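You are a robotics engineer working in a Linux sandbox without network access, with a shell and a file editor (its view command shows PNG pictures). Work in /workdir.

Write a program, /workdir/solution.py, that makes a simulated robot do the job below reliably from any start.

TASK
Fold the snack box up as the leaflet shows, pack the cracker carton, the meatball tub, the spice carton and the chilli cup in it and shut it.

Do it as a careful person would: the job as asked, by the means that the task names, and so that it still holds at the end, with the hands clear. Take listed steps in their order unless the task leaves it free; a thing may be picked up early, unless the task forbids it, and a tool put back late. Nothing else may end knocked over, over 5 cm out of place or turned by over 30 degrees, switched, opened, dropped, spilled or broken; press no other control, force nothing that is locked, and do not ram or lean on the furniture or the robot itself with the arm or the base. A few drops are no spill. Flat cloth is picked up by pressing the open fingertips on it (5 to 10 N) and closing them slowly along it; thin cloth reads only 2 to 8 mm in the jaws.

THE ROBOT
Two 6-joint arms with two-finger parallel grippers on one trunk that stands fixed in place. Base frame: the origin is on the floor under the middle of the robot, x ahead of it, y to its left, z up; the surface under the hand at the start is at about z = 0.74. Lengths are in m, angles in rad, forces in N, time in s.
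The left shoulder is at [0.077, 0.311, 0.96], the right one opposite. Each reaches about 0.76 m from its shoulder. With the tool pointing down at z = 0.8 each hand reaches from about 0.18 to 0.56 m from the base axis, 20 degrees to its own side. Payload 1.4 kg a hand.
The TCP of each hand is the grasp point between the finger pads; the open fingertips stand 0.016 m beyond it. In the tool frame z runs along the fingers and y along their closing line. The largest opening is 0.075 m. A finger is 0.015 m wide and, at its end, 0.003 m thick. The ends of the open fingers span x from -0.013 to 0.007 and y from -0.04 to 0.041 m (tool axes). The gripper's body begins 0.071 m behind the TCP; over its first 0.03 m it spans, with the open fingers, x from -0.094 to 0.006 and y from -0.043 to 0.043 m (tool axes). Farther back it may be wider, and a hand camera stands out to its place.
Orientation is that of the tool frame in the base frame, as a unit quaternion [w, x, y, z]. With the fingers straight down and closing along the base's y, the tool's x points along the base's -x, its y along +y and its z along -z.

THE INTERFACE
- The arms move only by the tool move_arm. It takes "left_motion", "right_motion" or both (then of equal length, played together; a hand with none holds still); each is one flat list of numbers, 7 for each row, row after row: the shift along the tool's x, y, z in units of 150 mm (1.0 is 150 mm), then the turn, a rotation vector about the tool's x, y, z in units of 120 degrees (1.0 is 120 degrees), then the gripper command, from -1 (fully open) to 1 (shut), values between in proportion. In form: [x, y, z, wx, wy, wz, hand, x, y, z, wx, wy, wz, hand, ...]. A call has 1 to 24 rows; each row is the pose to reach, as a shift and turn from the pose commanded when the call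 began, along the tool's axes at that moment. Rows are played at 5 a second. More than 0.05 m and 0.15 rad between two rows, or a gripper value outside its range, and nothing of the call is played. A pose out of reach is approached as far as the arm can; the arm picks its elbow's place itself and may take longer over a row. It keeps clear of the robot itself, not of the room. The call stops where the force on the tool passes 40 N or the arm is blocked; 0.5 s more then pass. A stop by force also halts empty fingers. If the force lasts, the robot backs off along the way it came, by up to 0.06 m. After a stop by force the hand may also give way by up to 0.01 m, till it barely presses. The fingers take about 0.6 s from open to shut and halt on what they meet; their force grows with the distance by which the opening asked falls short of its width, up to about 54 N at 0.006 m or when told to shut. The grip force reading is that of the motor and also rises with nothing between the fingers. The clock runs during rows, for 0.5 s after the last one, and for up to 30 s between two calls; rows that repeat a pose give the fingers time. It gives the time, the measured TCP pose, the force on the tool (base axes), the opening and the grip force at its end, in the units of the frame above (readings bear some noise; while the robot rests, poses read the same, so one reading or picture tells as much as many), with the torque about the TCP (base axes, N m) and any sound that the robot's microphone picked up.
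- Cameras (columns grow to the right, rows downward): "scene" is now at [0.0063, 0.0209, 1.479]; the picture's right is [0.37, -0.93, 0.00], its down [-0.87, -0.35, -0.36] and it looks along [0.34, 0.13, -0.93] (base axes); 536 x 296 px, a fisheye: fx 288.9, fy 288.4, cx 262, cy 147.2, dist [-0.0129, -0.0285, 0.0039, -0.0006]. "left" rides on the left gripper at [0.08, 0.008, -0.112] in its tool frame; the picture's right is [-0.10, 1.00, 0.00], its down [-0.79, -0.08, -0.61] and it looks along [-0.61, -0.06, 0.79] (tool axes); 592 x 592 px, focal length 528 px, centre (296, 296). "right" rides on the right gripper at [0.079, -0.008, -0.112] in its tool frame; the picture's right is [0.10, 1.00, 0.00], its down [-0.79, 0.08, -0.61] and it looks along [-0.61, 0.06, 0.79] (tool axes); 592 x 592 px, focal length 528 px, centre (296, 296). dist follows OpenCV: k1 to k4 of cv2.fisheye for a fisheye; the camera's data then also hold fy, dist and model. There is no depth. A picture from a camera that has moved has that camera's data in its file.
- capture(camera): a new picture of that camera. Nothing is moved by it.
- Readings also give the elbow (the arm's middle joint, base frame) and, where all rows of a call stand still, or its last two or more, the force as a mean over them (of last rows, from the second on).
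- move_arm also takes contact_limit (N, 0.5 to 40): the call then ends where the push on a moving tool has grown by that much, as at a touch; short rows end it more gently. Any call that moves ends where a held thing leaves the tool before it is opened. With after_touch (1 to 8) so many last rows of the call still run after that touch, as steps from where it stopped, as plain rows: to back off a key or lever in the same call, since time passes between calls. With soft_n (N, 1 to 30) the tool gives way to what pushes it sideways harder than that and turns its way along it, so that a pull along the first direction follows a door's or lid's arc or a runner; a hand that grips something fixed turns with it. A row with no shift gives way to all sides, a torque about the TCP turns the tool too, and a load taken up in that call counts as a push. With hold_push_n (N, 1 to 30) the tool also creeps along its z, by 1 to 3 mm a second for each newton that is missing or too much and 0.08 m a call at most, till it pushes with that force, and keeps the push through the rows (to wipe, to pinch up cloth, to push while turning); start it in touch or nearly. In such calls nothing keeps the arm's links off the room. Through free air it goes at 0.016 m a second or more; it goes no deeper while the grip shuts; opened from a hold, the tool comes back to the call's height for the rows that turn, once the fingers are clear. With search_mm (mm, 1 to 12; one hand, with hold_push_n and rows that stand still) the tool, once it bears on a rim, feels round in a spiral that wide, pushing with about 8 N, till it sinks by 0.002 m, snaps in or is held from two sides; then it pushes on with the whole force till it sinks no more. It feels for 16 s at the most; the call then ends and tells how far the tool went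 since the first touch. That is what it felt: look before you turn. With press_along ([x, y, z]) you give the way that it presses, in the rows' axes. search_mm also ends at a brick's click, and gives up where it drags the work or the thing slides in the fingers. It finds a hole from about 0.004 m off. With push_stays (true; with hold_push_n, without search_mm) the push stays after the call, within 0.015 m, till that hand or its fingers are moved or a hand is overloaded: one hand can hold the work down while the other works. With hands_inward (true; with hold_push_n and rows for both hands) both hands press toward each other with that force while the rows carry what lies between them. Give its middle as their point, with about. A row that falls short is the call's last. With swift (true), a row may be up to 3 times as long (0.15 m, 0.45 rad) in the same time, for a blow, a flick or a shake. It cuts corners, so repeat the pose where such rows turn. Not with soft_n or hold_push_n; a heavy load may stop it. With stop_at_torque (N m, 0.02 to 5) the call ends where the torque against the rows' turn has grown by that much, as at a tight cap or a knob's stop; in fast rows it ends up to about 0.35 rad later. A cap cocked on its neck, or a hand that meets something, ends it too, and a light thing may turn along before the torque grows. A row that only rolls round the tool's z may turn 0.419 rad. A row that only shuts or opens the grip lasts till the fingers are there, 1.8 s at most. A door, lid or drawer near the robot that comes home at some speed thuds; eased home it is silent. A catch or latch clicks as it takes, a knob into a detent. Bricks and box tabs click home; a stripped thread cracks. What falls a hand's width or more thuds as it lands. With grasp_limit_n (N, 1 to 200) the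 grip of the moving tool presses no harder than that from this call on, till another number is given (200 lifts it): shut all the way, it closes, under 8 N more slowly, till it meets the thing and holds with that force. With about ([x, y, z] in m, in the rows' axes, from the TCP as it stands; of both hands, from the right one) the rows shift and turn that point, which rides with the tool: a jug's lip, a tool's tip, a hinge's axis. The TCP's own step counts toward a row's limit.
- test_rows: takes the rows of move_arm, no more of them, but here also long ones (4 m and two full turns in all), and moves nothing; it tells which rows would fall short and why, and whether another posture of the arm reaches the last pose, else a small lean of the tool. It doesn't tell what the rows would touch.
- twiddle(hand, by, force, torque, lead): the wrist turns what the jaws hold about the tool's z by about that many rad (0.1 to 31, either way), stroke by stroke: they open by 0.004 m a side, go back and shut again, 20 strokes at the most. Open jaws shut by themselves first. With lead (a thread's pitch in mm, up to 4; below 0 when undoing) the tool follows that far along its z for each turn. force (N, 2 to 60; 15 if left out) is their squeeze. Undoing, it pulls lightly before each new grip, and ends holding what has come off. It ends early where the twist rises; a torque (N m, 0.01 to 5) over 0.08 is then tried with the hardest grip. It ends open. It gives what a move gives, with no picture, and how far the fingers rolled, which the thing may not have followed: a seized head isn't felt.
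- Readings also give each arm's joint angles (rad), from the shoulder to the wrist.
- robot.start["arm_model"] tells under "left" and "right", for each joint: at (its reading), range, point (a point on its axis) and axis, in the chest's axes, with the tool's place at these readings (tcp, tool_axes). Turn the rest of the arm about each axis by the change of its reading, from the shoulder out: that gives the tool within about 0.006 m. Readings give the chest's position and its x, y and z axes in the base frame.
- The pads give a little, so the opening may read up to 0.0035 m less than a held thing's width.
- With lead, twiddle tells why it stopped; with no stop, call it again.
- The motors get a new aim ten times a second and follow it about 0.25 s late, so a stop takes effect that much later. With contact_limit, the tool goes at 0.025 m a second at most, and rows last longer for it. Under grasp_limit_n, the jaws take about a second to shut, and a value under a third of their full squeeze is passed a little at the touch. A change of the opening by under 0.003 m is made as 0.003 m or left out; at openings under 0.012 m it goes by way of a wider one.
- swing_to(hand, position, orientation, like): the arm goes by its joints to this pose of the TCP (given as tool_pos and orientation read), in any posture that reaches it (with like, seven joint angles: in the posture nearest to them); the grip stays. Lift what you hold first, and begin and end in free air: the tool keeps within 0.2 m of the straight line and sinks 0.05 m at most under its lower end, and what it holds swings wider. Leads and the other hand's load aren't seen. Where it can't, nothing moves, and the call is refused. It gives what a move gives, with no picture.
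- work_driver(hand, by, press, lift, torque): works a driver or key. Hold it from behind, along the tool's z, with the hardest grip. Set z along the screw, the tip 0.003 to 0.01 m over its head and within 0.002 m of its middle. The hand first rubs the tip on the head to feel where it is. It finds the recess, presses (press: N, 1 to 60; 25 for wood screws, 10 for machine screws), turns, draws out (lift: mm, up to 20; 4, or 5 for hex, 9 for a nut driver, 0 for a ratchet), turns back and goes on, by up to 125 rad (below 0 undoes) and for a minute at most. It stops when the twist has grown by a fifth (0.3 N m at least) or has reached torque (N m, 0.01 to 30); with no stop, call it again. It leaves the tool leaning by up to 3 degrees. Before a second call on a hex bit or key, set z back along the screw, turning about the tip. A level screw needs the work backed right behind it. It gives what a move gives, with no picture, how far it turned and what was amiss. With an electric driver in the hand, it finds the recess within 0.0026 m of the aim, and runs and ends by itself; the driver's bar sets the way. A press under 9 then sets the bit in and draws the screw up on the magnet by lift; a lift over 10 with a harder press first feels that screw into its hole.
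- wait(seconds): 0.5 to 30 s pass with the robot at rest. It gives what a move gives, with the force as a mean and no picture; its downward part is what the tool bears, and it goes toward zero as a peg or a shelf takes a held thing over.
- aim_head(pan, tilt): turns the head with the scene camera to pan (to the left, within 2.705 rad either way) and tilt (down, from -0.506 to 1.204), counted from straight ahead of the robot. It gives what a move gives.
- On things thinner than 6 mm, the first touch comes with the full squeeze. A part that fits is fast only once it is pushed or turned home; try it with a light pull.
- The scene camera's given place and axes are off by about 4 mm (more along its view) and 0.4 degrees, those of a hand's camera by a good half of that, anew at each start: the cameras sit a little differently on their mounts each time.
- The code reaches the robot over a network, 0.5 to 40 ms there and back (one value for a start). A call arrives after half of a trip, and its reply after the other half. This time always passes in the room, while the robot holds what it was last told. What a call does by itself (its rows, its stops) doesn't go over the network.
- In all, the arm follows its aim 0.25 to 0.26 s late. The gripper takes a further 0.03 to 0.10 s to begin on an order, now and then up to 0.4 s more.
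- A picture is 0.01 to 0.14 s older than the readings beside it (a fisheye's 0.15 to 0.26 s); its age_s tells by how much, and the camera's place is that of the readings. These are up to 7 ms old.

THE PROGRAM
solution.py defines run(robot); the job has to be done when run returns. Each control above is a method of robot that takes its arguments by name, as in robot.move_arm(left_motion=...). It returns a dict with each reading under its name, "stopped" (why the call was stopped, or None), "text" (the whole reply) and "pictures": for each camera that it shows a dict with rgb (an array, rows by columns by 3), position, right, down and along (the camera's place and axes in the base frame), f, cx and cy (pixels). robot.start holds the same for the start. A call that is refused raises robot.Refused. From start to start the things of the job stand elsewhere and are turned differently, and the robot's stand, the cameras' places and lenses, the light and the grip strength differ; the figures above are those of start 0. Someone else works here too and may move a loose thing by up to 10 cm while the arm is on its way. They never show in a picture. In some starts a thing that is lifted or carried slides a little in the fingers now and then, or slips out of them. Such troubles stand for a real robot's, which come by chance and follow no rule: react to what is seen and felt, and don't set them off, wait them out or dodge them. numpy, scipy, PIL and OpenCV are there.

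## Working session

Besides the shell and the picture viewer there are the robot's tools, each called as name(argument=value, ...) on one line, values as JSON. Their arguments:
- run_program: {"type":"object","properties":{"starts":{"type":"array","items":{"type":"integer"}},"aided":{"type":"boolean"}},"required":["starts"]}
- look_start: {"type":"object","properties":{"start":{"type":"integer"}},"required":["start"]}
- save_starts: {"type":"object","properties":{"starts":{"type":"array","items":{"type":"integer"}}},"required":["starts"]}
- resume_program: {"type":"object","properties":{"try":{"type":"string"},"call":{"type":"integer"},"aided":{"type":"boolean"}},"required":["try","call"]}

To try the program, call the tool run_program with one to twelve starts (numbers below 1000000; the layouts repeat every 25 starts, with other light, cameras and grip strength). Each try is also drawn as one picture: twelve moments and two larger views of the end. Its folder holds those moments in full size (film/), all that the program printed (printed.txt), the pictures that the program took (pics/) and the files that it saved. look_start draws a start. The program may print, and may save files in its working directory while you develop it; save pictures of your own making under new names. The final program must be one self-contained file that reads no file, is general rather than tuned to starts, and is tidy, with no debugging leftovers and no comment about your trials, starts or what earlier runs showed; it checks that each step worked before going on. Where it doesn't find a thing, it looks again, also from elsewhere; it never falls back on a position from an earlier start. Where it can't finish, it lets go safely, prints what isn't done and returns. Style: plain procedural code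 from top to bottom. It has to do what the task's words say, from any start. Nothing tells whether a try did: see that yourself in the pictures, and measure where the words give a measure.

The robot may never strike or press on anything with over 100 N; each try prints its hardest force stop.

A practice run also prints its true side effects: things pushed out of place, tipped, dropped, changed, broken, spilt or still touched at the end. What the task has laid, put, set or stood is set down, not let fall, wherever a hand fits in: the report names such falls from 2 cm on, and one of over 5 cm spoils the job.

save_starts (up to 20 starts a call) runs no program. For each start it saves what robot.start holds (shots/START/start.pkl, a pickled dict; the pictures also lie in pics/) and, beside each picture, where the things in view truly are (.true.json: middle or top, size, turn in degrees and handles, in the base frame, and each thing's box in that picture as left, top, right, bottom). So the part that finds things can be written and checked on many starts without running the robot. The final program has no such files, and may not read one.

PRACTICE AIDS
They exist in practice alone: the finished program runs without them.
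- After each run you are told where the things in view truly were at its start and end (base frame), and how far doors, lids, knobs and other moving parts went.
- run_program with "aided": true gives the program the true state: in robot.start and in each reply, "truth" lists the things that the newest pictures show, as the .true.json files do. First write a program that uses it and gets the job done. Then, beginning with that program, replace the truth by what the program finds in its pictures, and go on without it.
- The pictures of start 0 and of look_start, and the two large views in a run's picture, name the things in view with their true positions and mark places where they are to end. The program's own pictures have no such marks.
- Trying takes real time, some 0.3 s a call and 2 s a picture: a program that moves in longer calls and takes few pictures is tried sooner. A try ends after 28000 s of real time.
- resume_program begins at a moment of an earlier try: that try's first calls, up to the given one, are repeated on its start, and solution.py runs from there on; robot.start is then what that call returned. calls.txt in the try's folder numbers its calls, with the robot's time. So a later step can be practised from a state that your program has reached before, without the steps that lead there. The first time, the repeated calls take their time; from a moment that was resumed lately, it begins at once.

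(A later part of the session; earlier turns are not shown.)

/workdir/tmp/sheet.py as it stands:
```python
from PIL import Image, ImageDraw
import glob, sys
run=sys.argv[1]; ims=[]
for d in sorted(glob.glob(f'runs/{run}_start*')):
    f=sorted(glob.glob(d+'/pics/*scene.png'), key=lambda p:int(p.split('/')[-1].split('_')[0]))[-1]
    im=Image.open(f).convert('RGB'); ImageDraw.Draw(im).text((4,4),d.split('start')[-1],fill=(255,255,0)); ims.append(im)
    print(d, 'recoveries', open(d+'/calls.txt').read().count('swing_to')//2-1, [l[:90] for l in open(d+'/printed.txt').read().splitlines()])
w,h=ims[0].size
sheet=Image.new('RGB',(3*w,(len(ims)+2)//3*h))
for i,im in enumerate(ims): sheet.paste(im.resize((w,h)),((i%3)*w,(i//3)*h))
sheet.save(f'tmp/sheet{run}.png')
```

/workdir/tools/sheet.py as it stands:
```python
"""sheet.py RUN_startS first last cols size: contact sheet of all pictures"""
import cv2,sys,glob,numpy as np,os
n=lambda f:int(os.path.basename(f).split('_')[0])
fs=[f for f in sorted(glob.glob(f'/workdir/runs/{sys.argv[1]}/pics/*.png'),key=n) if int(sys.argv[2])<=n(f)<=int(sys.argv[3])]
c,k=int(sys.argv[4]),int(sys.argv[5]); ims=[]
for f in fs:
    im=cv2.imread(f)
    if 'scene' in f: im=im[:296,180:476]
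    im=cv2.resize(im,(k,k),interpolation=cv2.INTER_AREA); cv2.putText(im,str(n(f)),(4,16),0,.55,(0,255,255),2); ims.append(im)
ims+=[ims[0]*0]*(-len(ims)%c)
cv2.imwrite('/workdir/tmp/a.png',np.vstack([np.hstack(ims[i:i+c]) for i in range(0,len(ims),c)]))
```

run_program(starts=[124,125,126,127,128,129,131,132,134,147,160,168])

```text
start 124: the program ran to its end; ended at 1988 s after 950 calls; force stops 0; side effects: none; picture: runs/139_start124/film.png
truly, at the start (base frame, m): snack box middle [0.42, -0.139, 0.741], turned -168.0 degrees; cracker carton middle [0.324, 0.212, 0.761], turned 93.0 degrees; snack box inside top [0.421, -0.141, 0.743], turned -168.0 degrees; meatball tub middle [0.531, 0.161, 0.762], turned 93.0 degrees; spice carton middle [0.402, 0.155, 0.76], turned 93.0 degrees; chilli cup middle [0.463, 0.233, 0.761], turned 93.0 degrees; snack box right front ear middle [0.284, -0.059, 0.741], turned to -0.0 degrees (shut 90.0, open 0.0); snack box right side middle [0.307, -0.164, 0.741], turned to 0.0 degrees (shut 90.0, open 0.0); snack box front wall middle [0.398, -0.035, 0.741], turned to -0.0 degrees (shut 90.0, open 0.0); snack box wall top middle [0.392, -0.008, 0.741], turned to -0.0 degrees (shut 90.0, open 0.0); snack box inner wall middle [0.386, 0.019, 0.741], turned to 0.0 degrees (shut 90.0, open 0.0); snack box right back ear middle [0.329, -0.267, 0.741], turned to 0.0 degrees (shut 90.0, open 0.0); snack box back wall middle [0.443, -0.243, 0.741], turned to -0.0 degrees (shut 90.0, open 0.0); snack box left front ear middle [0.511, -0.01, 0.741], turned to -0.0 degrees (shut 90.0, open 0.0); snack box left side middle [0.534, -0.115, 0.741], turned to 0.0 degrees (shut 90.0, open 0.0); goods board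 middle [0.43, 0.192, 0.746], turned 93.0 degrees
truly, at the end (base frame, m): snack box middle [0.374, -0.153, 0.741], turned -176.0 degrees; cracker carton middle [0.337, -0.189, 0.755], turned 94.0 degrees; snack box inside top [0.374, -0.155, 0.743], turned -176.0 degrees; meatball tub middle [0.413, -0.189, 0.756], turned 35.0 degrees; spice carton middle [0.411, -0.126, 0.754], turned 4.0 degrees; chilli cup middle [0.334, -0.132, 0.755], turned 30.0 degrees; goods board middle [0.43, 0.192, 0.746], turned 93.0 degrees; snack box right back ear middle [0.315, -0.236, 0.766], turned to 89.5 degrees (shut 90.0, open 0.0)
truly, parts that move: snack box right front ear turns from 90 (shut) to 0 (open) degrees: -0 at the start, -13.6 to 114.6 on the way, 89.6 at the end; snack box right side turns from 90 (shut) to 0 (open) degrees: 0 at the start, 0 to 143.6 on the way, 89.7 at the end; snack box front wall turns from 90 (shut) to 0 (open) degrees: -0 at the start, -1.4 to 90.8 on the way, 89.4 at the end; snack box wall top turns from 90 (shut) to 0 (open) degrees: -0 at the start, -0.1 to 97.1 on the way, 86.5 at the end; snack box inner wall turns from 90 (shut) to 0 (open) degrees: 0 at the start, 0 to 109.5 on the way, 92.7 at the end; snack box right back ear turns from 90 (shut) to 0 (open) degrees: 0 at the start, -13.8 to 172 on the way, 89.5 at the end; snack box back wall turns from 90 (shut) to 0 (open) degrees: -0 at the start, -2.4 to 90.5 on the way, 87.6 at the end; snack box left front ear turns from 90 (shut) to 0 (open) degrees: -0 at the start, -11.6 to 116.3 on the way, 89.6 at the end
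Trying again: the fingertips did not catch the back ear
Trying again: the fingertips did not catch the back ear
The box is folded, packed and shut.

start 125: the program ran to its end; ended at 1941 s after 930 calls; force stops 0; side effects: none; picture: runs/139_start125/film.png
truly, at the start (base frame, m): snack box middle [0.38, -0.217, 0.742], turned 157.0 degrees; cracker carton middle [0.412, 0.238, 0.761], turned 27.0 degrees; snack box inside top [0.379, -0.219, 0.743], turned 157.0 degrees; meatball tub middle [0.452, 0.028, 0.763], turned 27.0 degrees; spice carton middle [0.392, 0.144, 0.761], turned 27.0 degrees; chilli cup middle [0.489, 0.12, 0.761], turned 27.0 degrees; snack box right front ear middle [0.315, -0.073, 0.741], turned to -0.0 degrees (shut 90.0, open 0.0); snack box right side middle [0.273, -0.172, 0.741], turned to 0.0 degrees (shut 90.0, open 0.0); snack box front wall middle [0.421, -0.119, 0.742], turned to 0.0 degrees (shut 90.0, open 0.0); goods board middle [0.437, 0.133, 0.746], turned 27.0 degrees; snack box wall top middle [0.432, -0.094, 0.742], turned to -0.0 degrees (shut 90.0, open 0.0); snack box inner wall middle [0.443, -0.068, 0.741], turned to -0.0 degrees (shut 90.0, open 0.0); snack box right back ear middle [0.232, -0.27, 0.741], turned to 0.0 degrees (shut 90.0, open 0.0); snack box back wall middle [0.339, -0.315, 0.742], turned to -0.0 degrees (shut 90.0, open 0.0); snack box left front ear middle [0.529, -0.163, 0.742], turned to -0.0 degrees (shut 90.0, open 0.0); snack box left side middle [0.487, -0.263, 0.742], turned to -0.0 degrees (shut 90.0, open 0.0)
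truly, at the end (base frame, m): snack box middle [0.374, -0.155, 0.741], turned -177.0 degrees; cracker carton middle [0.338, -0.192, 0.755], turned -86.0 degrees; snack box inside top [0.374, -0.156, 0.743], turned -177.0 degrees; meatball tub middle [0.415, -0.189, 0.756], turned -6.0 degrees; spice carton middle [0.414, -0.129, 0.754], turned 4.0 degrees; chilli cup middle [0.337, -0.129, 0.755], turned -21.0 degrees; snack box right back ear middle [0.315, -0.237, 0.766], turned to 89.7 degrees (shut 90.0, open 0.0)
truly, parts that move: snack box right front ear turns from 90 (shut) to 0 (open) degrees: -0 at the start, -13.6 to 115.1 on the way, 89.6 at the end; snack box right side turns from 90 (shut) to 0 (open) degrees: 0 at the start, 0 to 143.5 on the way, 89.7 at the end; snack box front wall turns from 90 (shut) to 0 (open) degrees: 0 at the start, -0.2 to 90.7 on the way, 89.5 at the end; snack box wall top turns from 90 (shut) to 0 (open) degrees: -0 at the start, -0.1 to 96.6 on the way, 82.2 at the end; snack box inner wall turns from 90 (shut) to 0 (open) degrees: -0 at the start, -0 to 106.9 on the way, 96.9 at the end; snack box right back ear turns from 90 (shut) to 0 (open) degrees: 0 at the start, -13.8 to 172 on the way, 89.7 at the end; snack box back wall turns from 90 (shut) to 0 (open) degrees: -0 at the start, -1.5 to 90.5 on the way, 87.6 at the end; snack box left front ear turns from 90 (shut) to 0 (open) degrees: -0 at the start, -7 to 116.3 on the way, 89.6 at the end
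The box is folded, packed and shut.

start 126: the program ran to its end; ended at 1849 s after 888 calls; force stops 0; side effects: none; picture: runs/139_start126/film.png
truly, at the start (base frame, m): snack box middle [0.396, -0.327, 0.741], turned -175.0 degrees; cracker carton middle [0.386, 0.115, 0.761], turned 101.0 degrees; snack box inside top [0.396, -0.328, 0.743], turned -175.0 degrees; meatball tub middle [0.599, 0.094, 0.762], turned 101.0 degrees; spice carton middle [0.471, 0.07, 0.76], turned 101.0 degrees; chilli cup middle [0.521, 0.155, 0.761], turned 101.0 degrees; snack box front wall middle [0.388, -0.221, 0.741], turned to -0.0 degrees (shut 90.0, open 0.0); snack box right front ear middle [0.272, -0.229, 0.741], turned to -0.0 degrees (shut 90.0, open 0.0); snack box wall top middle [0.386, -0.193, 0.741], turned to -0.0 degrees (shut 90.0, open 0.0); snack box inner wall middle [0.383, -0.165, 0.741], turned to 0.0 degrees (shut 90.0, open 0.0); snack box right side middle [0.28, -0.336, 0.741], turned to 0.0 degrees (shut 90.0, open 0.0); snack box left front ear middle [0.503, -0.21, 0.741], turned to -0.0 degrees (shut 90.0, open 0.0); snack box left side middle [0.512, -0.317, 0.741], turned to 0.0 degrees (shut 90.0, open 0.0); snack box right back ear middle [0.289, -0.441, 0.741], turned to 0.0 degrees (shut 90.0, open 0.0); snack box back wall middle [0.405, -0.432, 0.741], turned to -0.0 degrees (shut 90.0, open 0.0); snack box left back ear middle [0.52, -0.423, 0.741], turned to 0.0 degrees (shut 90.0, open 0.0)
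truly, at the end (base frame, m): snack box middle [0.379, -0.149, 0.741], turned -174.0 degrees; cracker carton middle [0.344, -0.187, 0.755], turned 96.0 degrees; snack box inside top [0.379, -0.151, 0.743], turned -174.0 degrees; meatball tub middle [0.421, -0.185, 0.756], turned 54.0 degrees; spice carton middle [0.417, -0.12, 0.754], turned 6.0 degrees; chilli cup middle [0.34, -0.126, 0.755], turned 54.0 degrees; snack box right back ear middle [0.323, -0.234, 0.766], turned to 89.4 degrees (shut 90.0, open 0.0)
truly, parts that move: snack box front wall turns from 90 (shut) to 0 (open) degrees: -0 at the start, -0.8 to 91.2 on the way, 89.4 at the end; snack box right front ear turns from 90 (shut) to 0 (open) degrees: -0 at the start, -12.1 to 115.4 on the way, 89.6 at the end; snack box wall top turns from 90 (shut) to 0 (open) degrees: -0 at the start, -0.1 to 97.4 on the way, 87.3 at the end; snack box inner wall turns from 90 (shut) to 0 (open) degrees: 0 at the start, 0 to 108.4 on the way, 91.9 at the end; snack box right side turns from 90 (shut) to 0 (open) degrees: 0 at the start, 0 to 142.7 on the way, 90 at the end; snack box left front ear turns from 90 (shut) to 0 (open) degrees: -0 at the start, -13.8 to 116.1 on the way, 89.6 at the end; snack box left side turns from 90 (shut) to 0 (open) degrees: 0 at the start, 0 to 143.7 on the way, 89.7 at the end; snack box right back ear turns from 90 (shut) to 0 (open) degrees: 0 at the start, -12.2 to 172 on the way, 89.4 at the end
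The box is folded, packed and shut.

start 127: the program ran to its end; ended at 1860 s after 889 calls; force stops 0; side effects: none; picture: runs/139_start127/film.png
truly, at the start (base frame, m): snack box middle [0.458, -0.087, 0.741], turned -168.0 degrees; cracker carton middle [0.523, 0.216, 0.761], turned -153.0 degrees; snack box inside top [0.458, -0.088, 0.743], turned -168.0 degrees; meatball tub middle [0.483, 0.426, 0.762], turned -153.0 degrees; spice carton middle [0.542, 0.31, 0.76], turned -153.0 degrees; chilli cup middle [0.445, 0.334, 0.761], turned -153.0 degrees; snack box right front ear middle [0.322, -0.006, 0.741], turned to -0.0 degrees (shut 90.0, open 0.0); snack box right side middle [0.344, -0.111, 0.741], turned to 0.0 degrees (shut 90.0, open 0.0); snack box front wall middle [0.436, 0.017, 0.741], turned to -0.0 degrees (shut 90.0, open 0.0); snack box wall top middle [0.43, 0.044, 0.741], turned to -0.0 degrees (shut 90.0, open 0.0); snack box inner wall middle [0.424, 0.071, 0.741], turned to 0.0 degrees (shut 90.0, open 0.0); snack box right back ear middle [0.367, -0.214, 0.741], turned to 0.0 degrees (shut 90.0, open 0.0); goods board middle [0.497, 0.321, 0.746], turned -153.0 degrees; snack box back wall middle [0.48, -0.191, 0.741], turned to -0.0 degrees (shut 90.0, open 0.0); snack box left front ear middle [0.549, 0.043, 0.741], turned to -0.0 degrees (shut 90.0, open 0.0); snack box left side middle [0.572, -0.062, 0.741], turned to 0.0 degrees (shut 90.0, open 0.0)
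truly, at the end (base frame, m): snack box middle [0.351, -0.146, 0.741], turned -174.0 degrees; cracker carton middle [0.315, -0.189, 0.755], turned 96.0 degrees; snack box inside top [0.351, -0.148, 0.743], turned -174.0 degrees; meatball tub middle [0.393, -0.191, 0.756], turned 174.0 degrees; spice carton middle [0.388, -0.121, 0.754], turned -174.0 degrees; chilli cup middle [0.309, -0.133, 0.755], turned 40.0 degrees; goods board middle [0.497, 0.321, 0.746], turned -153.0 degrees; snack box right back ear middle [0.294, -0.23, 0.766], turned to 89.5 degrees (shut 90.0, open 0.0)
truly, parts that move: snack box right front ear turns from 90 (shut) to 0 (open) degrees: -0 at the start, -13.6 to 114.9 on the way, 89.6 at the end; snack box right side turns from 90 (shut) to 0 (open) degrees: 0 at the start, 0 to 143.3 on the way, 89.7 at the end; snack box front wall turns from 90 (shut) to 0 (open) degrees: -0 at the start, -1.1 to 91 on the way, 89.4 at the end; snack box wall top turns from 90 (shut) to 0 (open) degrees: -0 at the start, -0.1 to 97.2 on the way, 86.6 at the end; snack box inner wall turns from 90 (shut) to 0 (open) degrees: 0 at the start, 0 to 106.2 on the way, 92.5 at the end; snack box right back ear turns from 90 (shut) to 0 (open) degrees: 0 at the start, -13.7 to 172 on the way, 89.5 at the end; snack box back wall turns from 90 (shut) to 0 (open) degrees: -0 at the start, -2.4 to 90.6 on the way, 87.6 at the end; snack box left front ear turns from 90 (shut) to 0 (open) degrees: -0 at the start, -11.8 to 115.8 on the way, 89.6 at the end
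The box is folded, packed and shut.

start 128: the program ran to its end; ended at 2008 s after 948 calls; force stops 0; side effects: none; picture: runs/139_start128/film.png
truly, at the start (base frame, m): snack box middle [0.348, -0.163, 0.741], turned -177.0 degrees; cracker carton middle [0.586, 0.137, 0.761], turned -99.0 degrees; snack box inside top [0.349, -0.165, 0.743], turned -177.0 degrees; meatball tub middle [0.393, 0.229, 0.762], turned -99.0 degrees; spice carton middle [0.521, 0.208, 0.76], turned -99.0 degrees; chilli cup middle [0.445, 0.144, 0.761], turned -99.0 degrees; goods board middle [0.486, 0.178, 0.746], turned -99.0 degrees; snack box right front ear middle [0.227, -0.062, 0.741], turned to -0.0 degrees (shut 90.0, open 0.0); snack box right side middle [0.232, -0.169, 0.741], turned to 0.0 degrees (shut 90.0, open 0.0); snack box front wall middle [0.343, -0.057, 0.741], turned to -0.0 degrees (shut 90.0, open 0.0); snack box wall top middle [0.342, -0.029, 0.741], turned to -0.0 degrees (shut 90.0, open 0.0); snack box inner wall middle [0.341, -0.002, 0.741], turned to -0.0 degrees (shut 90.0, open 0.0); snack box right back ear middle [0.238, -0.274, 0.741], turned to 0.0 degrees (shut 90.0, open 0.0); snack box left front ear middle [0.459, -0.05, 0.741], turned to -0.0 degrees (shut 90.0, open 0.0); snack box back wall middle [0.354, -0.269, 0.741], turned to -0.0 degrees (shut 90.0, open 0.0); snack box left side middle [0.464, -0.158, 0.741], turned to 0.0 degrees (shut 90.0, open 0.0)
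truly, at the end (base frame, m): snack box middle [0.347, -0.167, 0.741], turned -176.0 degrees; cracker carton middle [0.31, -0.205, 0.755], turned -176.0 degrees; snack box inside top [0.347, -0.169, 0.743], turned -176.0 degrees; meatball tub middle [0.389, -0.201, 0.756], turned -162.0 degrees; spice carton middle [0.388, -0.14, 0.754], turned -176.0 degrees; chilli cup middle [0.31, -0.139, 0.755], turned -147.0 degrees; snack box right back ear middle [0.289, -0.25, 0.766], turned to 89.6 degrees (shut 90.0, open 0.0); snack box back wall middle [0.353, -0.249, 0.766], turned to 87.6 degrees (shut 90.0, open 0.0)
truly, parts that move: snack box right front ear turns from 90 (shut) to 0 (open) degrees: -0 at the start, -14.8 to 114.3 on the way, 89.6 at the end; snack box right side turns from 90 (shut) to 0 (open) degrees: 0 at the start, 0 to 144 on the way, 89.7 at the end; snack box front wall turns from 90 (shut) to 0 (open) degrees: -0 at the start, -2.4 to 91 on the way, 89.5 at the end; snack box wall top turns from 90 (shut) to 0 (open) degrees: -0 at the start, -0.6 to 97 on the way, 83.9 at the end; snack box inner wall turns from 90 (shut) to 0 (open) degrees: -0 at the start, -0.4 to 109.1 on the way, 95.2 at the end; snack box right back ear turns from 90 (shut) to 0 (open) degrees: 0 at the start, -15 to 172 on the way, 89.6 at the end; snack box left front ear turns from 90 (shut) to 0 (open) degrees: -0 at the start, -12.3 to 115.6 on the way, 89.6 at the end; snack box back wall turns from 90 (shut) to 0 (open) degrees: -0 at the start, -2.4 to 90.6 on the way, 87.6 at the end
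Trying again: the fingertips did not catch the back ear
The box is folded, packed and shut.

start 129: the program ran to its end; ended at 1910 s after 914 calls; force stops 0; side effects: none; picture: runs/139_start129/film.png
truly, at the start (base frame, m): snack box middle [0.392, -0.187, 0.741], turned -180.0 degrees; cracker carton middle [0.344, 0.103, 0.761], turned 144.0 degrees; snack box inside top [0.392, -0.189, 0.743], turned -180.0 degrees; meatball tub middle [0.513, 0.233, 0.762], turned 144.0 degrees; spice carton middle [0.437, 0.128, 0.76], turned 144.0 degrees; chilli cup middle [0.414, 0.225, 0.761], turned 144.0 degrees; snack box right front ear middle [0.275, -0.08, 0.741], turned to -0.0 degrees (shut 90.0, open 0.0); snack box right side middle [0.275, -0.187, 0.741], turned to 0.0 degrees (shut 90.0, open 0.0); snack box front wall middle [0.391, -0.081, 0.741], turned to -0.0 degrees (shut 90.0, open 0.0); snack box wall top middle [0.391, -0.053, 0.741], turned to -0.0 degrees (shut 90.0, open 0.0); snack box inner wall middle [0.391, -0.025, 0.741], turned to -0.0 degrees (shut 90.0, open 0.0); snack box right back ear middle [0.276, -0.293, 0.741], turned to 0.0 degrees (shut 90.0, open 0.0); snack box back wall middle [0.392, -0.293, 0.741], turned to -0.0 degrees (shut 90.0, open 0.0); snack box left front ear middle [0.507, -0.079, 0.741], turned to -0.0 degrees (shut 90.0, open 0.0); snack box left side middle [0.508, -0.186, 0.741], turned to 0.0 degrees (shut 90.0, open 0.0); snack box left back ear middle [0.508, -0.292, 0.741], turned to 0.0 degrees (shut 90.0, open 0.0)
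truly, at the end (base frame, m): snack box middle [0.376, -0.164, 0.741], turned -176.0 degrees; cracker carton middle [0.339, -0.202, 0.755], turned 94.0 degrees; snack box inside top [0.376, -0.166, 0.743], turned -176.0 degrees; meatball tub middle [0.415, -0.202, 0.756], turned 89.0 degrees; spice carton middle [0.414, -0.14, 0.754], turned 94.0 degrees; chilli cup middle [0.335, -0.135, 0.755], turned 65.0 degrees; snack box right back ear middle [0.317, -0.247, 0.766], turned to 89.5 degrees (shut 90.0, open 0.0); goods board middle [0.426, 0.173, 0.746], turned 144.0 degrees
truly, parts that move: snack box right front ear turns from 90 (shut) to 0 (open) degrees: -0 at the start, -8.3 to 115.3 on the way, 89.6 at the end; snack box right side turns from 90 (shut) to 0 (open) degrees: 0 at the start, 0 to 140.6 on the way, 89.7 at the end; snack box front wall turns from 90 (shut) to 0 (open) degrees: -0 at the start, -0.2 to 90.7 on the way, 89.4 at the end; snack box wall top turns from 90 (shut) to 0 (open) degrees: -0 at the start, -0.1 to 96.7 on the way, 86.7 at the end; snack box inner wall turns from 90 (shut) to 0 (open) degrees: -0 at the start, -0 to 106.5 on the way, 92.5 at the end; snack box right back ear turns from 90 (shut) to 0 (open) degrees: 0 at the start, -8.4 to 172 on the way, 89.5 at the end; snack box back wall turns from 90 (shut) to 0 (open) degrees: -0 at the start, -2.1 to 90.5 on the way, 87.6 at the end; snack box left front ear turns from 90 (shut) to 0 (open) degrees: -0 at the start, -11.8 to 115.8 on the way, 89.6 at the end
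The box is folded, packed and shut.

start 131: the program ran to its end; ended at 1954 s after 925 calls; force stops 0; side effects: none; picture: runs/139_start131/film.png
truly, at the start (base frame, m): snack box middle [0.338, -0.075, 0.741], turned -160.0 degrees; cracker carton middle [0.463, 0.372, 0.761], turned 5.0 degrees; snack box inside top [0.338, -0.077, 0.743], turned -160.0 degrees; meatball tub middle [0.42, 0.163, 0.762], turned 5.0 degrees; spice carton middle [0.409, 0.292, 0.76], turned 5.0 degrees; chilli cup middle [0.489, 0.234, 0.761], turned 5.0 degrees; snack box right side middle [0.229, -0.116, 0.741], turned to 0.0 degrees (shut 90.0, open 0.0); snack box right front ear middle [0.191, -0.015, 0.741], turned to -0.0 degrees (shut 90.0, open 0.0); snack box front wall middle [0.301, 0.024, 0.741], turned to -0.0 degrees (shut 90.0, open 0.0); goods board middle [0.447, 0.265, 0.746], turned 5.0 degrees; snack box wall top middle [0.291, 0.05, 0.741], turned to -0.0 degrees (shut 90.0, open 0.0); snack box inner wall middle [0.281, 0.076, 0.741], turned to 0.0 degrees (shut 90.0, open 0.0); snack box right back ear middle [0.266, -0.215, 0.741], turned to 0.0 degrees (shut 90.0, open 0.0); snack box back wall middle [0.375, -0.175, 0.741], turned to -0.0 degrees (shut 90.0, open 0.0); snack box left side middle [0.447, -0.035, 0.741], turned to 0.0 degrees (shut 90.0, open 0.0); snack box left front ear middle [0.409, 0.066, 0.741], turned to -0.0 degrees (shut 90.0, open 0.0)
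truly, at the end (base frame, m): snack box middle [0.374, -0.153, 0.741], turned -176.0 degrees; cracker carton middle [0.336, -0.194, 0.755], turned -86.0 degrees; snack box inside top [0.375, -0.155, 0.743], turned -176.0 degrees; meatball tub middle [0.414, -0.196, 0.756], turned -50.0 degrees; spice carton middle [0.412, -0.13, 0.754], turned -86.0 degrees; chilli cup middle [0.334, -0.129, 0.755], turned -47.0 degrees; goods board middle [0.447, 0.265, 0.746], turned 5.0 degrees; snack box right back ear middle [0.315, -0.236, 0.766], turned to 89.4 degrees (shut 90.0, open 0.0)
truly, parts that move: snack box right side turns from 90 (shut) to 0 (open) degrees: 0 at the start, 0 to 145 on the way, 89.7 at the end; snack box right front ear turns from 90 (shut) to 0 (open) degrees: -0 at the start, -17.2 to 114.2 on the way, 89.6 at the end; snack box front wall turns from 90 (shut) to 0 (open) degrees: -0 at the start, -1.9 to 91 on the way, 89.4 at the end; snack box wall top turns from 90 (shut) to 0 (open) degrees: -0 at the start, -0.3 to 97.4 on the way, 84.8 at the end; snack box inner wall turns from 90 (shut) to 0 (open) degrees: 0 at the start, -0.1 to 108.7 on the way, 94.4 at the end; snack box right back ear turns from 90 (shut) to 0 (open) degrees: 0 at the start, -17.3 to 172 on the way, 89.4 at the end; snack box back wall turns from 90 (shut) to 0 (open) degrees: -0 at the start, -2.7 to 90.5 on the way, 87.6 at the end; snack box left side turns from 90 (shut) to 0 (open) degrees: 0 at the start, 0 to 141.8 on the way, 89.7 at the end
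The box is folded, packed and shut.

start 132: the program ran to its end; ended at 1834 s after 894 calls; force stops 0; side effects: none; picture: runs/139_start132/film.png
truly, at the start (base frame, m): snack box middle [0.42, -0.213, 0.741], turned -171.0 degrees; cracker carton middle [0.431, 0.198, 0.761], turned 98.0 degrees; snack box inside top [0.421, -0.215, 0.743], turned -171.0 degrees; meatball tub middle [0.642, 0.168, 0.762], turned 98.0 degrees; spice carton middle [0.513, 0.149, 0.76], turned 98.0 degrees; chilli cup middle [0.567, 0.233, 0.761], turned 98.0 degrees; snack box right front ear middle [0.289, -0.124, 0.741], turned to -0.0 degrees (shut 90.0, open 0.0); snack box front wall middle [0.404, -0.108, 0.741], turned to -0.0 degrees (shut 90.0, open 0.0); snack box wall top middle [0.4, -0.081, 0.741], turned to -0.0 degrees (shut 90.0, open 0.0); snack box inner wall middle [0.396, -0.054, 0.741], turned to -0.0 degrees (shut 90.0, open 0.0); snack box right side middle [0.305, -0.231, 0.741], turned to 0.0 degrees (shut 90.0, open 0.0); snack box left front ear middle [0.519, -0.09, 0.741], turned to -0.0 degrees (shut 90.0, open 0.0); snack box right back ear middle [0.321, -0.335, 0.741], turned to 0.0 degrees (shut 90.0, open 0.0); snack box left side middle [0.535, -0.196, 0.741], turned to 0.0 degrees (shut 90.0, open 0.0); snack box back wall middle [0.436, -0.318, 0.741], turned to -0.0 degrees (shut 90.0, open 0.0); snack box left back ear middle [0.551, -0.301, 0.741], turned to 0.0 degrees (shut 90.0, open 0.0)
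truly, at the end (base frame, m): snack box middle [0.38, -0.158, 0.741], turned -177.0 degrees; cracker carton middle [0.342, -0.192, 0.755], turned 94.0 degrees; snack box inside top [0.38, -0.159, 0.743], turned -177.0 degrees; meatball tub middle [0.418, -0.194, 0.756], turned 34.0 degrees; spice carton middle [0.417, -0.132, 0.754], turned 4.0 degrees; chilli cup middle [0.339, -0.131, 0.755], turned 31.0 degrees; snack box right back ear middle [0.321, -0.24, 0.766], turned to 89.5 degrees (shut 90.0, open 0.0)
truly, parts that move: snack box right front ear turns from 90 (shut) to 0 (open) degrees: -0 at the start, -13.5 to 114.8 on the way, 89.6 at the end; snack box front wall turns from 90 (shut) to 0 (open) degrees: -0 at the start, -0.7 to 90.6 on the way, 89.4 at the end; snack box wall top turns from 90 (shut) to 0 (open) degrees: -0 at the start, -0.1 to 96.7 on the way, 84.5 at the end; snack box inner wall turns from 90 (shut) to 0 (open) degrees: -0 at the start, -0 to 108.8 on the way, 94.8 at the end; snack box right side turns from 90 (shut) to 0 (open) degrees: 0 at the start, 0 to 143.3 on the way, 89.7 at the end; snack box left front ear turns from 90 (shut) to 0 (open) degrees: -0 at the start, -13.2 to 116.2 on the way, 89.6 at the end; snack box right back ear turns from 90 (shut) to 0 (open) degrees: 0 at the start, -13.7 to 172 on the way, 89.5 at the end; snack box left side turns from 90 (shut) to 0 (open) degrees: 0 at the start, 0 to 143.4 on the way, 90.1 at the end
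The box is folded, packed and shut.

start 134: the program ran to its end; ended at 1837 s after 880 calls; force stops 0; side effects: none; picture: runs/139_start134/film.png
truly, at the start (base frame, m): snack box middle [0.341, -0.143, 0.741], turned -165.0 degrees; cracker carton middle [0.435, 0.145, 0.761], turned 178.0 degrees; snack box inside top [0.341, -0.145, 0.743], turned -165.0 degrees; meatball tub middle [0.502, 0.348, 0.762], turned 178.0 degrees; spice carton middle [0.498, 0.218, 0.76], turned 178.0 degrees; chilli cup middle [0.425, 0.285, 0.761], turned 178.0 degrees; goods board middle [0.464, 0.249, 0.746], turned 178.0 degrees; snack box front wall middle [0.313, -0.04, 0.741], turned to -0.0 degrees (shut 90.0, open 0.0); snack box wall top middle [0.306, -0.013, 0.741], turned to -0.0 degrees (shut 90.0, open 0.0); snack box right front ear middle [0.201, -0.069, 0.741], turned to -0.0 degrees (shut 90.0, open 0.0); snack box inner wall middle [0.299, 0.013, 0.741], turned to 0.0 degrees (shut 90.0, open 0.0); snack box right side middle [0.229, -0.173, 0.741], turned to 0.0 degrees (shut 90.0, open 0.0); snack box left front ear middle [0.425, -0.009, 0.741], turned to -0.0 degrees (shut 90.0, open 0.0); snack box left side middle [0.453, -0.113, 0.741], turned to 0.0 degrees (shut 90.0, open 0.0); snack box back wall middle [0.368, -0.246, 0.741], turned to -0.0 degrees (shut 90.0, open 0.0); snack box right back ear middle [0.256, -0.275, 0.741], turned to 0.0 degrees (shut 90.0, open 0.0)
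truly, at the end (base frame, m): snack box middle [0.374, -0.149, 0.741], turned -177.0 degrees; cracker carton middle [0.336, -0.189, 0.755], turned 93.0 degrees; snack box inside top [0.374, -0.151, 0.743], turned -177.0 degrees; meatball tub middle [0.414, -0.188, 0.756], turned 99.0 degrees; spice carton middle [0.412, -0.123, 0.754], turned 94.0 degrees; chilli cup middle [0.334, -0.123, 0.755], turned 114.0 degrees; goods board middle [0.464, 0.249, 0.746], turned 178.0 degrees; snack box right back ear middle [0.314, -0.231, 0.766], turned to 89.5 degrees (shut 90.0, open 0.0)
truly, parts that move: snack box front wall turns from 90 (shut) to 0 (open) degrees: -0 at the start, -1.6 to 91 on the way, 89.4 at the end; snack box wall top turns from 90 (shut) to 0 (open) degrees: -0 at the start, -0.2 to 96.4 on the way, 84.9 at the end; snack box right front ear turns from 90 (shut) to 0 (open) degrees: -0 at the start, -16.4 to 114.5 on the way, 89.6 at the end; snack box inner wall turns from 90 (shut) to 0 (open) degrees: 0 at the start, 0 to 110.1 on the way, 94.3 at the end; snack box right side turns from 90 (shut) to 0 (open) degrees: 0 at the start, 0 to 144.6 on the way, 89.7 at the end; snack box left front ear turns from 90 (shut) to 0 (open) degrees: -0 at the start, -12.8 to 115.8 on the way, 89.6 at the end; snack box left side turns from 90 (shut) to 0 (open) degrees: 0 at the start, 0 to 143.2 on the way, 89.7 at the end; snack box back wall turns from 90 (shut) to 0 (open) degrees: -0 at the start, -2.2 to 90.5 on the way, 87.6 at the end
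The box is folded, packed and shut.

start 147: the program ran to its end; ended at 1891 s after 897 calls; force stops 0; side effects: none; picture: runs/139_start147/film.png
truly, at the start (base frame, m): snack box middle [0.485, -0.117, 0.741], turned 167.0 degrees; cracker carton middle [0.507, 0.205, 0.761], turned 142.0 degrees; snack box inside top [0.485, -0.118, 0.743], turned 167.0 degrees; meatball tub middle [0.681, 0.329, 0.762], turned 142.0 degrees; spice carton middle [0.6, 0.227, 0.76], turned 142.0 degrees; chilli cup middle [0.582, 0.325, 0.761], turned 142.0 degrees; snack box right side middle [0.372, -0.091, 0.741], turned to 0.0 degrees (shut 90.0, open 0.0); snack box right back ear middle [0.349, -0.194, 0.741], turned to 0.0 degrees (shut 90.0, open 0.0); snack box right front ear middle [0.396, 0.014, 0.741], turned to -0.0 degrees (shut 90.0, open 0.0); goods board middle [0.591, 0.272, 0.746], turned 142.0 degrees; snack box inner wall middle [0.522, 0.041, 0.741], turned to -0.0 degrees (shut 90.0, open 0.0); snack box wall top middle [0.515, 0.014, 0.741], turned to -0.0 degrees (shut 90.0, open 0.0); snack box right lid wing middle [0.335, -0.298, 0.741], turned to 0.0 degrees (shut 90.0, open 0.0); snack box front wall middle [0.509, -0.013, 0.741], turned to -0.0 degrees (shut 90.0, open 0.0); snack box back wall middle [0.462, -0.22, 0.741], turned to -0.0 degrees (shut 90.0, open 0.0); snack box lid middle [0.439, -0.319, 0.741], turned to 0.0 degrees (shut 90.0, open 0.0)
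truly, at the end (base frame, m): snack box middle [0.375, -0.144, 0.741], turned -176.0 degrees; cracker carton middle [0.339, -0.179, 0.755], turned 100.0 degrees; snack box inside top [0.375, -0.146, 0.743], turned -176.0 degrees; meatball tub middle [0.414, -0.177, 0.756], turned 87.0 degrees; spice carton middle [0.415, -0.119, 0.754], turned 13.0 degrees; chilli cup middle [0.337, -0.119, 0.755], turned -9.0 degrees; snack box right back ear middle [0.316, -0.227, 0.766], turned to 89.5 degrees (shut 90.0, open 0.0)
truly, parts that move: snack box right side turns from 90 (shut) to 0 (open) degrees: 0 at the start, 0 to 141.2 on the way, 89.7 at the end; snack box right back ear turns from 90 (shut) to 0 (open) degrees: 0 at the start, -9.4 to 172 on the way, 89.5 at the end; snack box right front ear turns from 90 (shut) to 0 (open) degrees: -0 at the start, -9.3 to 114.9 on the way, 89.6 at the end; snack box inner wall turns from 90 (shut) to 0 (open) degrees: -0 at the start, -0 to 108.6 on the way, 89.6 at the end; snack box wall top turns from 90 (shut) to 0 (open) degrees: -0 at the start, -0.1 to 97.1 on the way, 89.6 at the end; snack box right lid wing turns from 90 (shut) to 0 (open) degrees: 0 at the start, -1.8 to 172 on the way, 91.1 at the end; snack box front wall turns from 90 (shut) to 0 (open) degrees: -0 at the start, -1.3 to 90.8 on the way, 89.4 at the end; snack box back wall turns from 90 (shut) to 0 (open) degrees: -0 at the start, -2.5 to 90.5 on the way, 87.6 at the end
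The box is folded, packed and shut.

start 160: the program ran to its end; ended at 1900 s after 902 calls; force stops 0; side effects: none; picture: runs/139_start160/film.png
truly, at the start (base frame, m): snack box middle [0.435, -0.17, 0.741], turned 175.0 degrees; cracker carton middle [0.682, 0.206, 0.761], turned -81.0 degrees; snack box inside top [0.434, -0.172, 0.743], turned 175.0 degrees; meatball tub middle [0.47, 0.232, 0.762], turned -81.0 degrees; spice carton middle [0.598, 0.253, 0.76], turned -81.0 degrees; chilli cup middle [0.547, 0.168, 0.761], turned -81.0 degrees; snack box right front ear middle [0.329, -0.053, 0.741], turned to -0.0 degrees (shut 90.0, open 0.0); snack box right side middle [0.319, -0.159, 0.741], turned to 0.0 degrees (shut 90.0, open 0.0); snack box front wall middle [0.444, -0.064, 0.741], turned to -0.0 degrees (shut 90.0, open 0.0); snack box wall top middle [0.447, -0.037, 0.741], turned to -0.0 degrees (shut 90.0, open 0.0); snack box inner wall middle [0.449, -0.009, 0.741], turned to 0.0 degrees (shut 90.0, open 0.0); snack box right back ear middle [0.309, -0.265, 0.741], turned to 0.0 degrees (shut 90.0, open 0.0); snack box back wall middle [0.425, -0.276, 0.741], turned to -0.0 degrees (shut 90.0, open 0.0); snack box left front ear middle [0.56, -0.074, 0.741], turned to -0.0 degrees (shut 90.0, open 0.0); snack box left side middle [0.55, -0.181, 0.741], turned to 0.0 degrees (shut 90.0, open 0.0); snack box right lid wing middle [0.31, -0.37, 0.741], turned to 0.0 degrees (shut 90.0, open 0.0)
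truly, at the end (base frame, m): snack box middle [0.415, -0.155, 0.741], turned -175.0 degrees; cracker carton middle [0.38, -0.193, 0.755], turned -175.0 degrees; snack box inside top [0.415, -0.157, 0.743], turned -175.0 degrees; meatball tub middle [0.46, -0.193, 0.756], turned 171.0 degrees; spice carton middle [0.457, -0.13, 0.754], turned -175.0 degrees; chilli cup middle [0.379, -0.136, 0.755], turned 157.0 degrees
truly, parts that move: snack box right front ear turns from 90 (shut) to 0 (open) degrees: -0 at the start, -14 to 114.8 on the way, 89.6 at the end; snack box right side turns from 90 (shut) to 0 (open) degrees: 0 at the start, 0 to 143.6 on the way, 89.7 at the end; snack box front wall turns from 90 (shut) to 0 (open) degrees: -0 at the start, -1.9 to 90.6 on the way, 89.4 at the end; snack box wall top turns from 90 (shut) to 0 (open) degrees: -0 at the start, -0.3 to 97.1 on the way, 88.5 at the end; snack box inner wall turns from 90 (shut) to 0 (open) degrees: 0 at the start, -0.1 to 111 on the way, 90.7 at the end; snack box right back ear turns from 90 (shut) to 0 (open) degrees: 0 at the start, -14.2 to 172 on the way, 89.4 at the end; snack box back wall turns from 90 (shut) to 0 (open) degrees: -0 at the start, -1.9 to 90.5 on the way, 87.6 at the end; snack box left front ear turns from 90 (shut) to 0 (open) degrees: -0 at the start, -13.2 to 116.3 on the way, 89.6 at the end
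The box is folded, packed and shut.

start 168: the program ran to its end; ended at 1973 s after 941 calls; force stops 0; side effects: none; picture: runs/139_start168/film.png
truly, at the start (base frame, m): snack box middle [0.496, -0.228, 0.741], turned 167.0 degrees; cracker carton middle [0.488, 0.103, 0.761], turned 96.0 degrees; snack box inside top [0.495, -0.23, 0.743], turned 167.0 degrees; meatball tub middle [0.698, 0.064, 0.762], turned 96.0 degrees; spice carton middle [0.569, 0.051, 0.76], turned 96.0 degrees; chilli cup middle [0.626, 0.133, 0.761], turned 96.0 degrees; snack box right side middle [0.382, -0.203, 0.741], turned to 0.0 degrees (shut 90.0, open 0.0); snack box right back ear middle [0.36, -0.307, 0.741], turned to 0.0 degrees (shut 90.0, open 0.0); snack box right front ear middle [0.406, -0.098, 0.741], turned to -0.0 degrees (shut 90.0, open 0.0); snack box back wall middle [0.473, -0.332, 0.741], turned to -0.0 degrees (shut 90.0, open 0.0); snack box right lid wing middle [0.347, -0.411, 0.741], turned to 0.0 degrees (shut 90.0, open 0.0); snack box front wall middle [0.519, -0.125, 0.741], turned to -0.0 degrees (shut 90.0, open 0.0); snack box wall top middle [0.525, -0.098, 0.741], turned to -0.0 degrees (shut 90.0, open 0.0); snack box lid middle [0.451, -0.431, 0.741], turned to 0.0 degrees (shut 90.0, open 0.0); snack box inner wall middle [0.531, -0.071, 0.741], turned to 0.0 degrees (shut 90.0, open 0.0); snack box left side middle [0.609, -0.254, 0.741], turned to 0.0 degrees (shut 90.0, open 0.0)
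truly, at the end (base frame, m): snack box middle [0.431, -0.174, 0.741], turned 178.0 degrees; cracker carton middle [0.391, -0.207, 0.755], turned 89.0 degrees; meatball tub middle [0.467, -0.215, 0.756], turned 65.0 degrees; spice carton middle [0.471, -0.149, 0.754], turned -1.0 degrees; chilli cup middle [0.392, -0.142, 0.755], turned 42.0 degrees; snack box right front ear middle [0.372, -0.094, 0.766], turned to 89.6 degrees (shut 90.0, open 0.0); snack box right side middle [0.34, -0.171, 0.766], turned to 90.0 degrees (shut 90.0, open 0.0); snack box right lid wing middle [0.344, -0.176, 0.768], turned to 89.8 degrees (shut 90.0, open 0.0); snack box wall top middle [0.434, -0.096, 0.791], turned to 85.2 degrees (shut 90.0, open 0.0); snack box inner wall middle [0.434, -0.1, 0.767], turned to 94.0 degrees (shut 90.0, open 0.0); snack box front wall middle [0.434, -0.093, 0.766], turned to 89.4 degrees (shut 90.0, open 0.0); snack box lid flap middle [0.434, -0.104, 0.764], turned to 84.8 degrees (shut 90.0, open 0.0); snack box lid middle [0.431, -0.181, 0.787], turned to 94.9 degrees (shut 90.0, open 0.0); snack box right back ear middle [0.365, -0.251, 0.766], turned to 89.4 degrees (shut 90.0, open 0.0); snack box back wall middle [0.428, -0.257, 0.766], turned to 87.6 degrees (shut 90.0, open 0.0); snack box left side middle [0.522, -0.177, 0.766], turned to 91.4 degrees (shut 90.0, open 0.0)
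truly, parts that move: snack box right side turns from 90 (shut) to 0 (open) degrees: 0 at the start, 0 to 143.7 on the way, 90 at the end; snack box right back ear turns from 90 (shut) to 0 (open) degrees: 0 at the start, -14.5 to 172 on the way, 89.4 at the end; snack box right front ear turns from 90 (shut) to 0 (open) degrees: -0 at the start, -14.3 to 114.3 on the way, 89.6 at the end; snack box back wall turns from 90 (shut) to 0 (open) degrees: -0 at the start, -2.8 to 90.6 on the way, 87.6 at the end; snack box right lid wing turns from 90 (shut) to 0 (open) degrees: 0 at the start, -1.1 to 172 on the way, 89.8 at the end; snack box front wall turns from 90 (shut) to 0 (open) degrees: -0 at the start, -1.9 to 90.6 on the way, 89.4 at the end; snack box wall top turns from 90 (shut) to 0 (open) degrees: -0 at the start, -0.4 to 97.1 on the way, 85.2 at the end; snack box lid turns from 90 (shut) to 0 (open) degrees: 0 at the start, -0.7 to 95 on the way, 94.9 at the end
Trying again: the left arm stopped: out of reach
Stopped because the left arm stopped: out of reach - not done: shutting it
```

```bash
cd /workdir; cmp solution.py tmp/sol_139.py && echo same; python tmp/sheet.py 139; cat src/j_shut.py; tail -45 runs/139_start168/calls.txt
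```

```text
same
runs/139_start124 recoveries 0 ['Trying again: the fingertips did not catch the back ear', 'Trying again: the fingertips did not catch the back ear', 'The box is folded, packed and shut.']
runs/139_start125 recoveries 0 ['The box is folded, packed and shut.']
runs/139_start126 recoveries 1 ['The box is folded, packed and shut.']
runs/139_start127 recoveries 0 ['The box is folded, packed and shut.']
runs/139_start128 recoveries 1 ['Trying again: the fingertips did not catch the back ear', 'The box is folded, packed and shut.']
runs/139_start129 recoveries 0 ['The box is folded, packed and shut.']
runs/139_start131 recoveries 0 ['The box is folded, packed and shut.']
runs/139_start132 recoveries 0 ['The box is folded, packed and shut.']
runs/139_start134 recoveries 0 ['The box is folded, packed and shut.']
runs/139_start147 recoveries 0 ['The box is folded, packed and shut.']
runs/139_start160 recoveries 0 ['The box is folded, packed and shut.']
runs/139_start168 recoveries 2 ['Trying again: the left arm stopped: out of reach', 'Stopped because the left arm stopped: out of reach - not done: shutting it']


# ------------------------------------------------------------------ shutting


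def behind_wall(angle, by, width, out, force=(0, 0, 0)):
    """The aim that has the right hand's lower finger on the back wall's outside, so far out from its foot."""
    tip = on_panel("back wall", (-10, -BASE_Y - out, -2), {"back wall": angle})
    return at(tip, rot(X, by) @ tilted(-15, 0), width, -1, force)


def lower_lid():
    """One finger pushes the back wall upright, then the other brings the lid down till its wings are inside."""
    now = S["angles"]["back wall"]
    arrive("right", moved(behind_wall(now, 57, 8, 43), (0, -45, 8)))
    hold_under_lid()
    move("right", [moved(behind_wall(now, 57, 8, 43), -15 * Y)], step=10)
    angles = np.linspace(now, 90, 9)[1:]
    shove("right", [behind_wall(angle, 57 + min(9, (angle - now) / 4), 8, 43, (0, 0.5, up))
                    for angle, up in zip(angles, np.interp(angles, (55, 80), (-0.125, 0.07)))], 10, close=2)
    push = min(8, np.linalg.norm(S["aim"]["right"]["force"]))
    for by, width, out, up in ((66, 22, 43, 1.2), (64, 38, 41, 0), (55, 46, 39, -2),
                               (48, 54, 38, -3), (42, 60, 38, -3), (36, 62, 38, -3)):
        play(braced("right", [behind_wall(90, by, width, out, (0, push, up))]))
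    if to_box(read_tip("right", -1))[1] < -103:
        raise Trouble("the lid does not come down")
    move("right", [at((-12, -85, 35), rot(X, 38) @ tilted(-15, 0), 64, -1, 1.5 * Y)])
    here = to_box(read_tip("left"))
    move("left", [at(spot, tilted(-10, 50)) for spot in (here, here + (0, 6, 6), (-12, 115, 70), (-12, 110, 100))], step=12)


def shut_lid():
    """The left finger bends the flap in behind the front wall and guides it down while the right hand presses the lid."""
    behind = at((-12, -85, 35), rot(X, 38) @ tilted(-15, 0), 64, -1)

    def on_lid(z, by, forward, down):
        return at((-12, -84 + 68 * np.cos(np.radians(by)), z), rot(X, by) @ tilted(-15, 0), 68, 1, (0, forward, -down))

    if S["angles"]["back wall"] < 65:
        lower_lid()
    else:
        arrive("right", moved(behind, (0, -25, 25)))
        arrive("left", at((-12, 120, 110), tilted(-10, 50)))
        move("right", [behind], step=8)
    S["angles"].update({"back wall": 86, "lid": 72})
    for y, z, by in ((92, 94, 50), (84, 86, 50), (74, 81, 48), (64, 79, 43), (56, 78, 38), (54, 70, 33)):
        work({"left": [at((-12, y, z), tilted(-10, by))], "right": [behind]}, firm=4.5, close=3)
    push, steep = min(4, read_push("left") @ rot(Z, S["box"][2]) @ -Y), tilted(-10, 33)
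    for low, z, by, down in ((62, 68, 34, 2), (56, 62, 30, 5), (52, 58, 28, 7), (50, 55, 26, 9)):
        play({"left": [at((-12, 57, low), steep, force=-push * Y)], "right": [on_lid(z, by, push, down)]})
    if to_box(read_tip("right", 1))[2] > 66:
        move("right", [on_lid(72, 34, 0, 0), behind], step=8)
        move("left", [at((-12, y, z), steep) for y, z in ((57, 70), (85, 85), (120, 100))], step=10)
        raise Trouble("the flap does not go in")
    inside = to_box(read_tip("left"))[1]
    for share, z in ((0.5, 52), (0, 58), (0, 68)):
        play({"left": [at((-12, 76 + share * (inside - 76), z), steep, force=-share * push * Y)],
              "right": [on_lid(53, 26, share * push, 9)]})
    move("left", [at((0, 95, 100), steep)], step=12)
    move("left", [over_flap(105)])
    move("left", [over_flap(70), over_flap(60, 4)], step=6)
    S["angles"].update(SHUT)
    easy = dict(S["aim"]["right"], force=0 * Z)
    move("right", [easy, moved(easy, (0, -12, 10)), moved(easy, (0, -40, 60))], step=12)
    press_home()


def over_flap(z, down=0):
    return at((0, 56, z), tilted(-10, 30), force=-down * Z)


def press_home():
    """Press on the lid's front till it is down; easing off in between frees a flap that stands on the goods."""
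    for _ in range(3):
        move("left", [over_flap(52, 10)], step=6, rest=1)
        S["home"] = to_box(read_tip("left"))[2] < 53
        if S["home"]:
            break
        move("left", [over_flap(80), over_flap(70), over_flap(60, 4)], step=6)
    let_go("left")


def press_lid():
    arrive("left", over_flap(115))
    move("left", [over_flap(85), over_flap(60, 4)], step=8)
    S["angles"].update(SHUT)
    press_home()


def push_onto_table():
    """Push the shut box by its near side, with both fingertips, till it stands back from the table's edge."""
    goal, x = at((-112, 0, 34), tilted(0, 0), 50), min(S["edge"] + 125, S["things"]["leaflet"][:, 0].min() - 130)
    arrive("right", moved(goal, (-16, 0, 65)))
    move("right", [moved(goal, -16 * X), goal], step=8)
    play(with_box(S["box"] + max(0, x - S["box"][0]) * X))
    move("right", [moved(S["aim"]["right"], (-15, 0, up)) for up in (0, 65)], step=10)


def lid_covers_goods():
    """Whether the head sees card, but for the lid's print, all over the box's opening."""
    view, opening = snap("scene"), np.moveaxis(np.mgrid[-75:76:5, -65:66:5, 53:54], 0, -1)[:, :, 0]
    return sample(np.float32(card_mask(view)), project(view, from_box(opening))).mean() > 0.72
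897 1871.5 s move_arm
898 1876.0 s move_arm
899 1876.1 s capture
900 1878.8 s move_arm
901 1880.8 s move_arm
902 1883.1 s move_arm
903 1887.1 s move_arm
904 1887.2 s capture
905 1891.2 s move_arm
906 1895.6 s move_arm
907 1895.7 s capture
908 1897.7 s move_arm
909 1897.7 s capture
910 1902.0 s move_arm
911 1907.4 s move_arm
912 1912.5 s move_arm
913 1912.5 s capture
914 1913.6 s move_arm
915 1915.8 s move_arm
916 1917.9 s move_arm
917 1919.3 s move_arm
918 1920.6 s move_arm
919 1925.2 s move_arm
920 1925.2 s capture
921 1929.1 s move_arm
922 1933.3 s move_arm
923 1933.3 s capture
924 1937.0 s move_arm
925 1937.0 s capture
926 1941.5 s move_arm
927 1948.7 s move_arm
928 1954.1 s move_arm
929 1954.1 s capture
930 1955.3 s move_arm
931 1960.7 s move_arm
932 1962.6 s move_arm
933 1963.4 s swing_to
934 1964.1 s swing_to
935 1965.5 s move_arm
936 1966.8 s move_arm
937 1968.8 s move_arm
938 1969.6 s swing_to
939 1970.3 s swing_to
940 1971.7 s move_arm
941 1973.0 s move_arm
```

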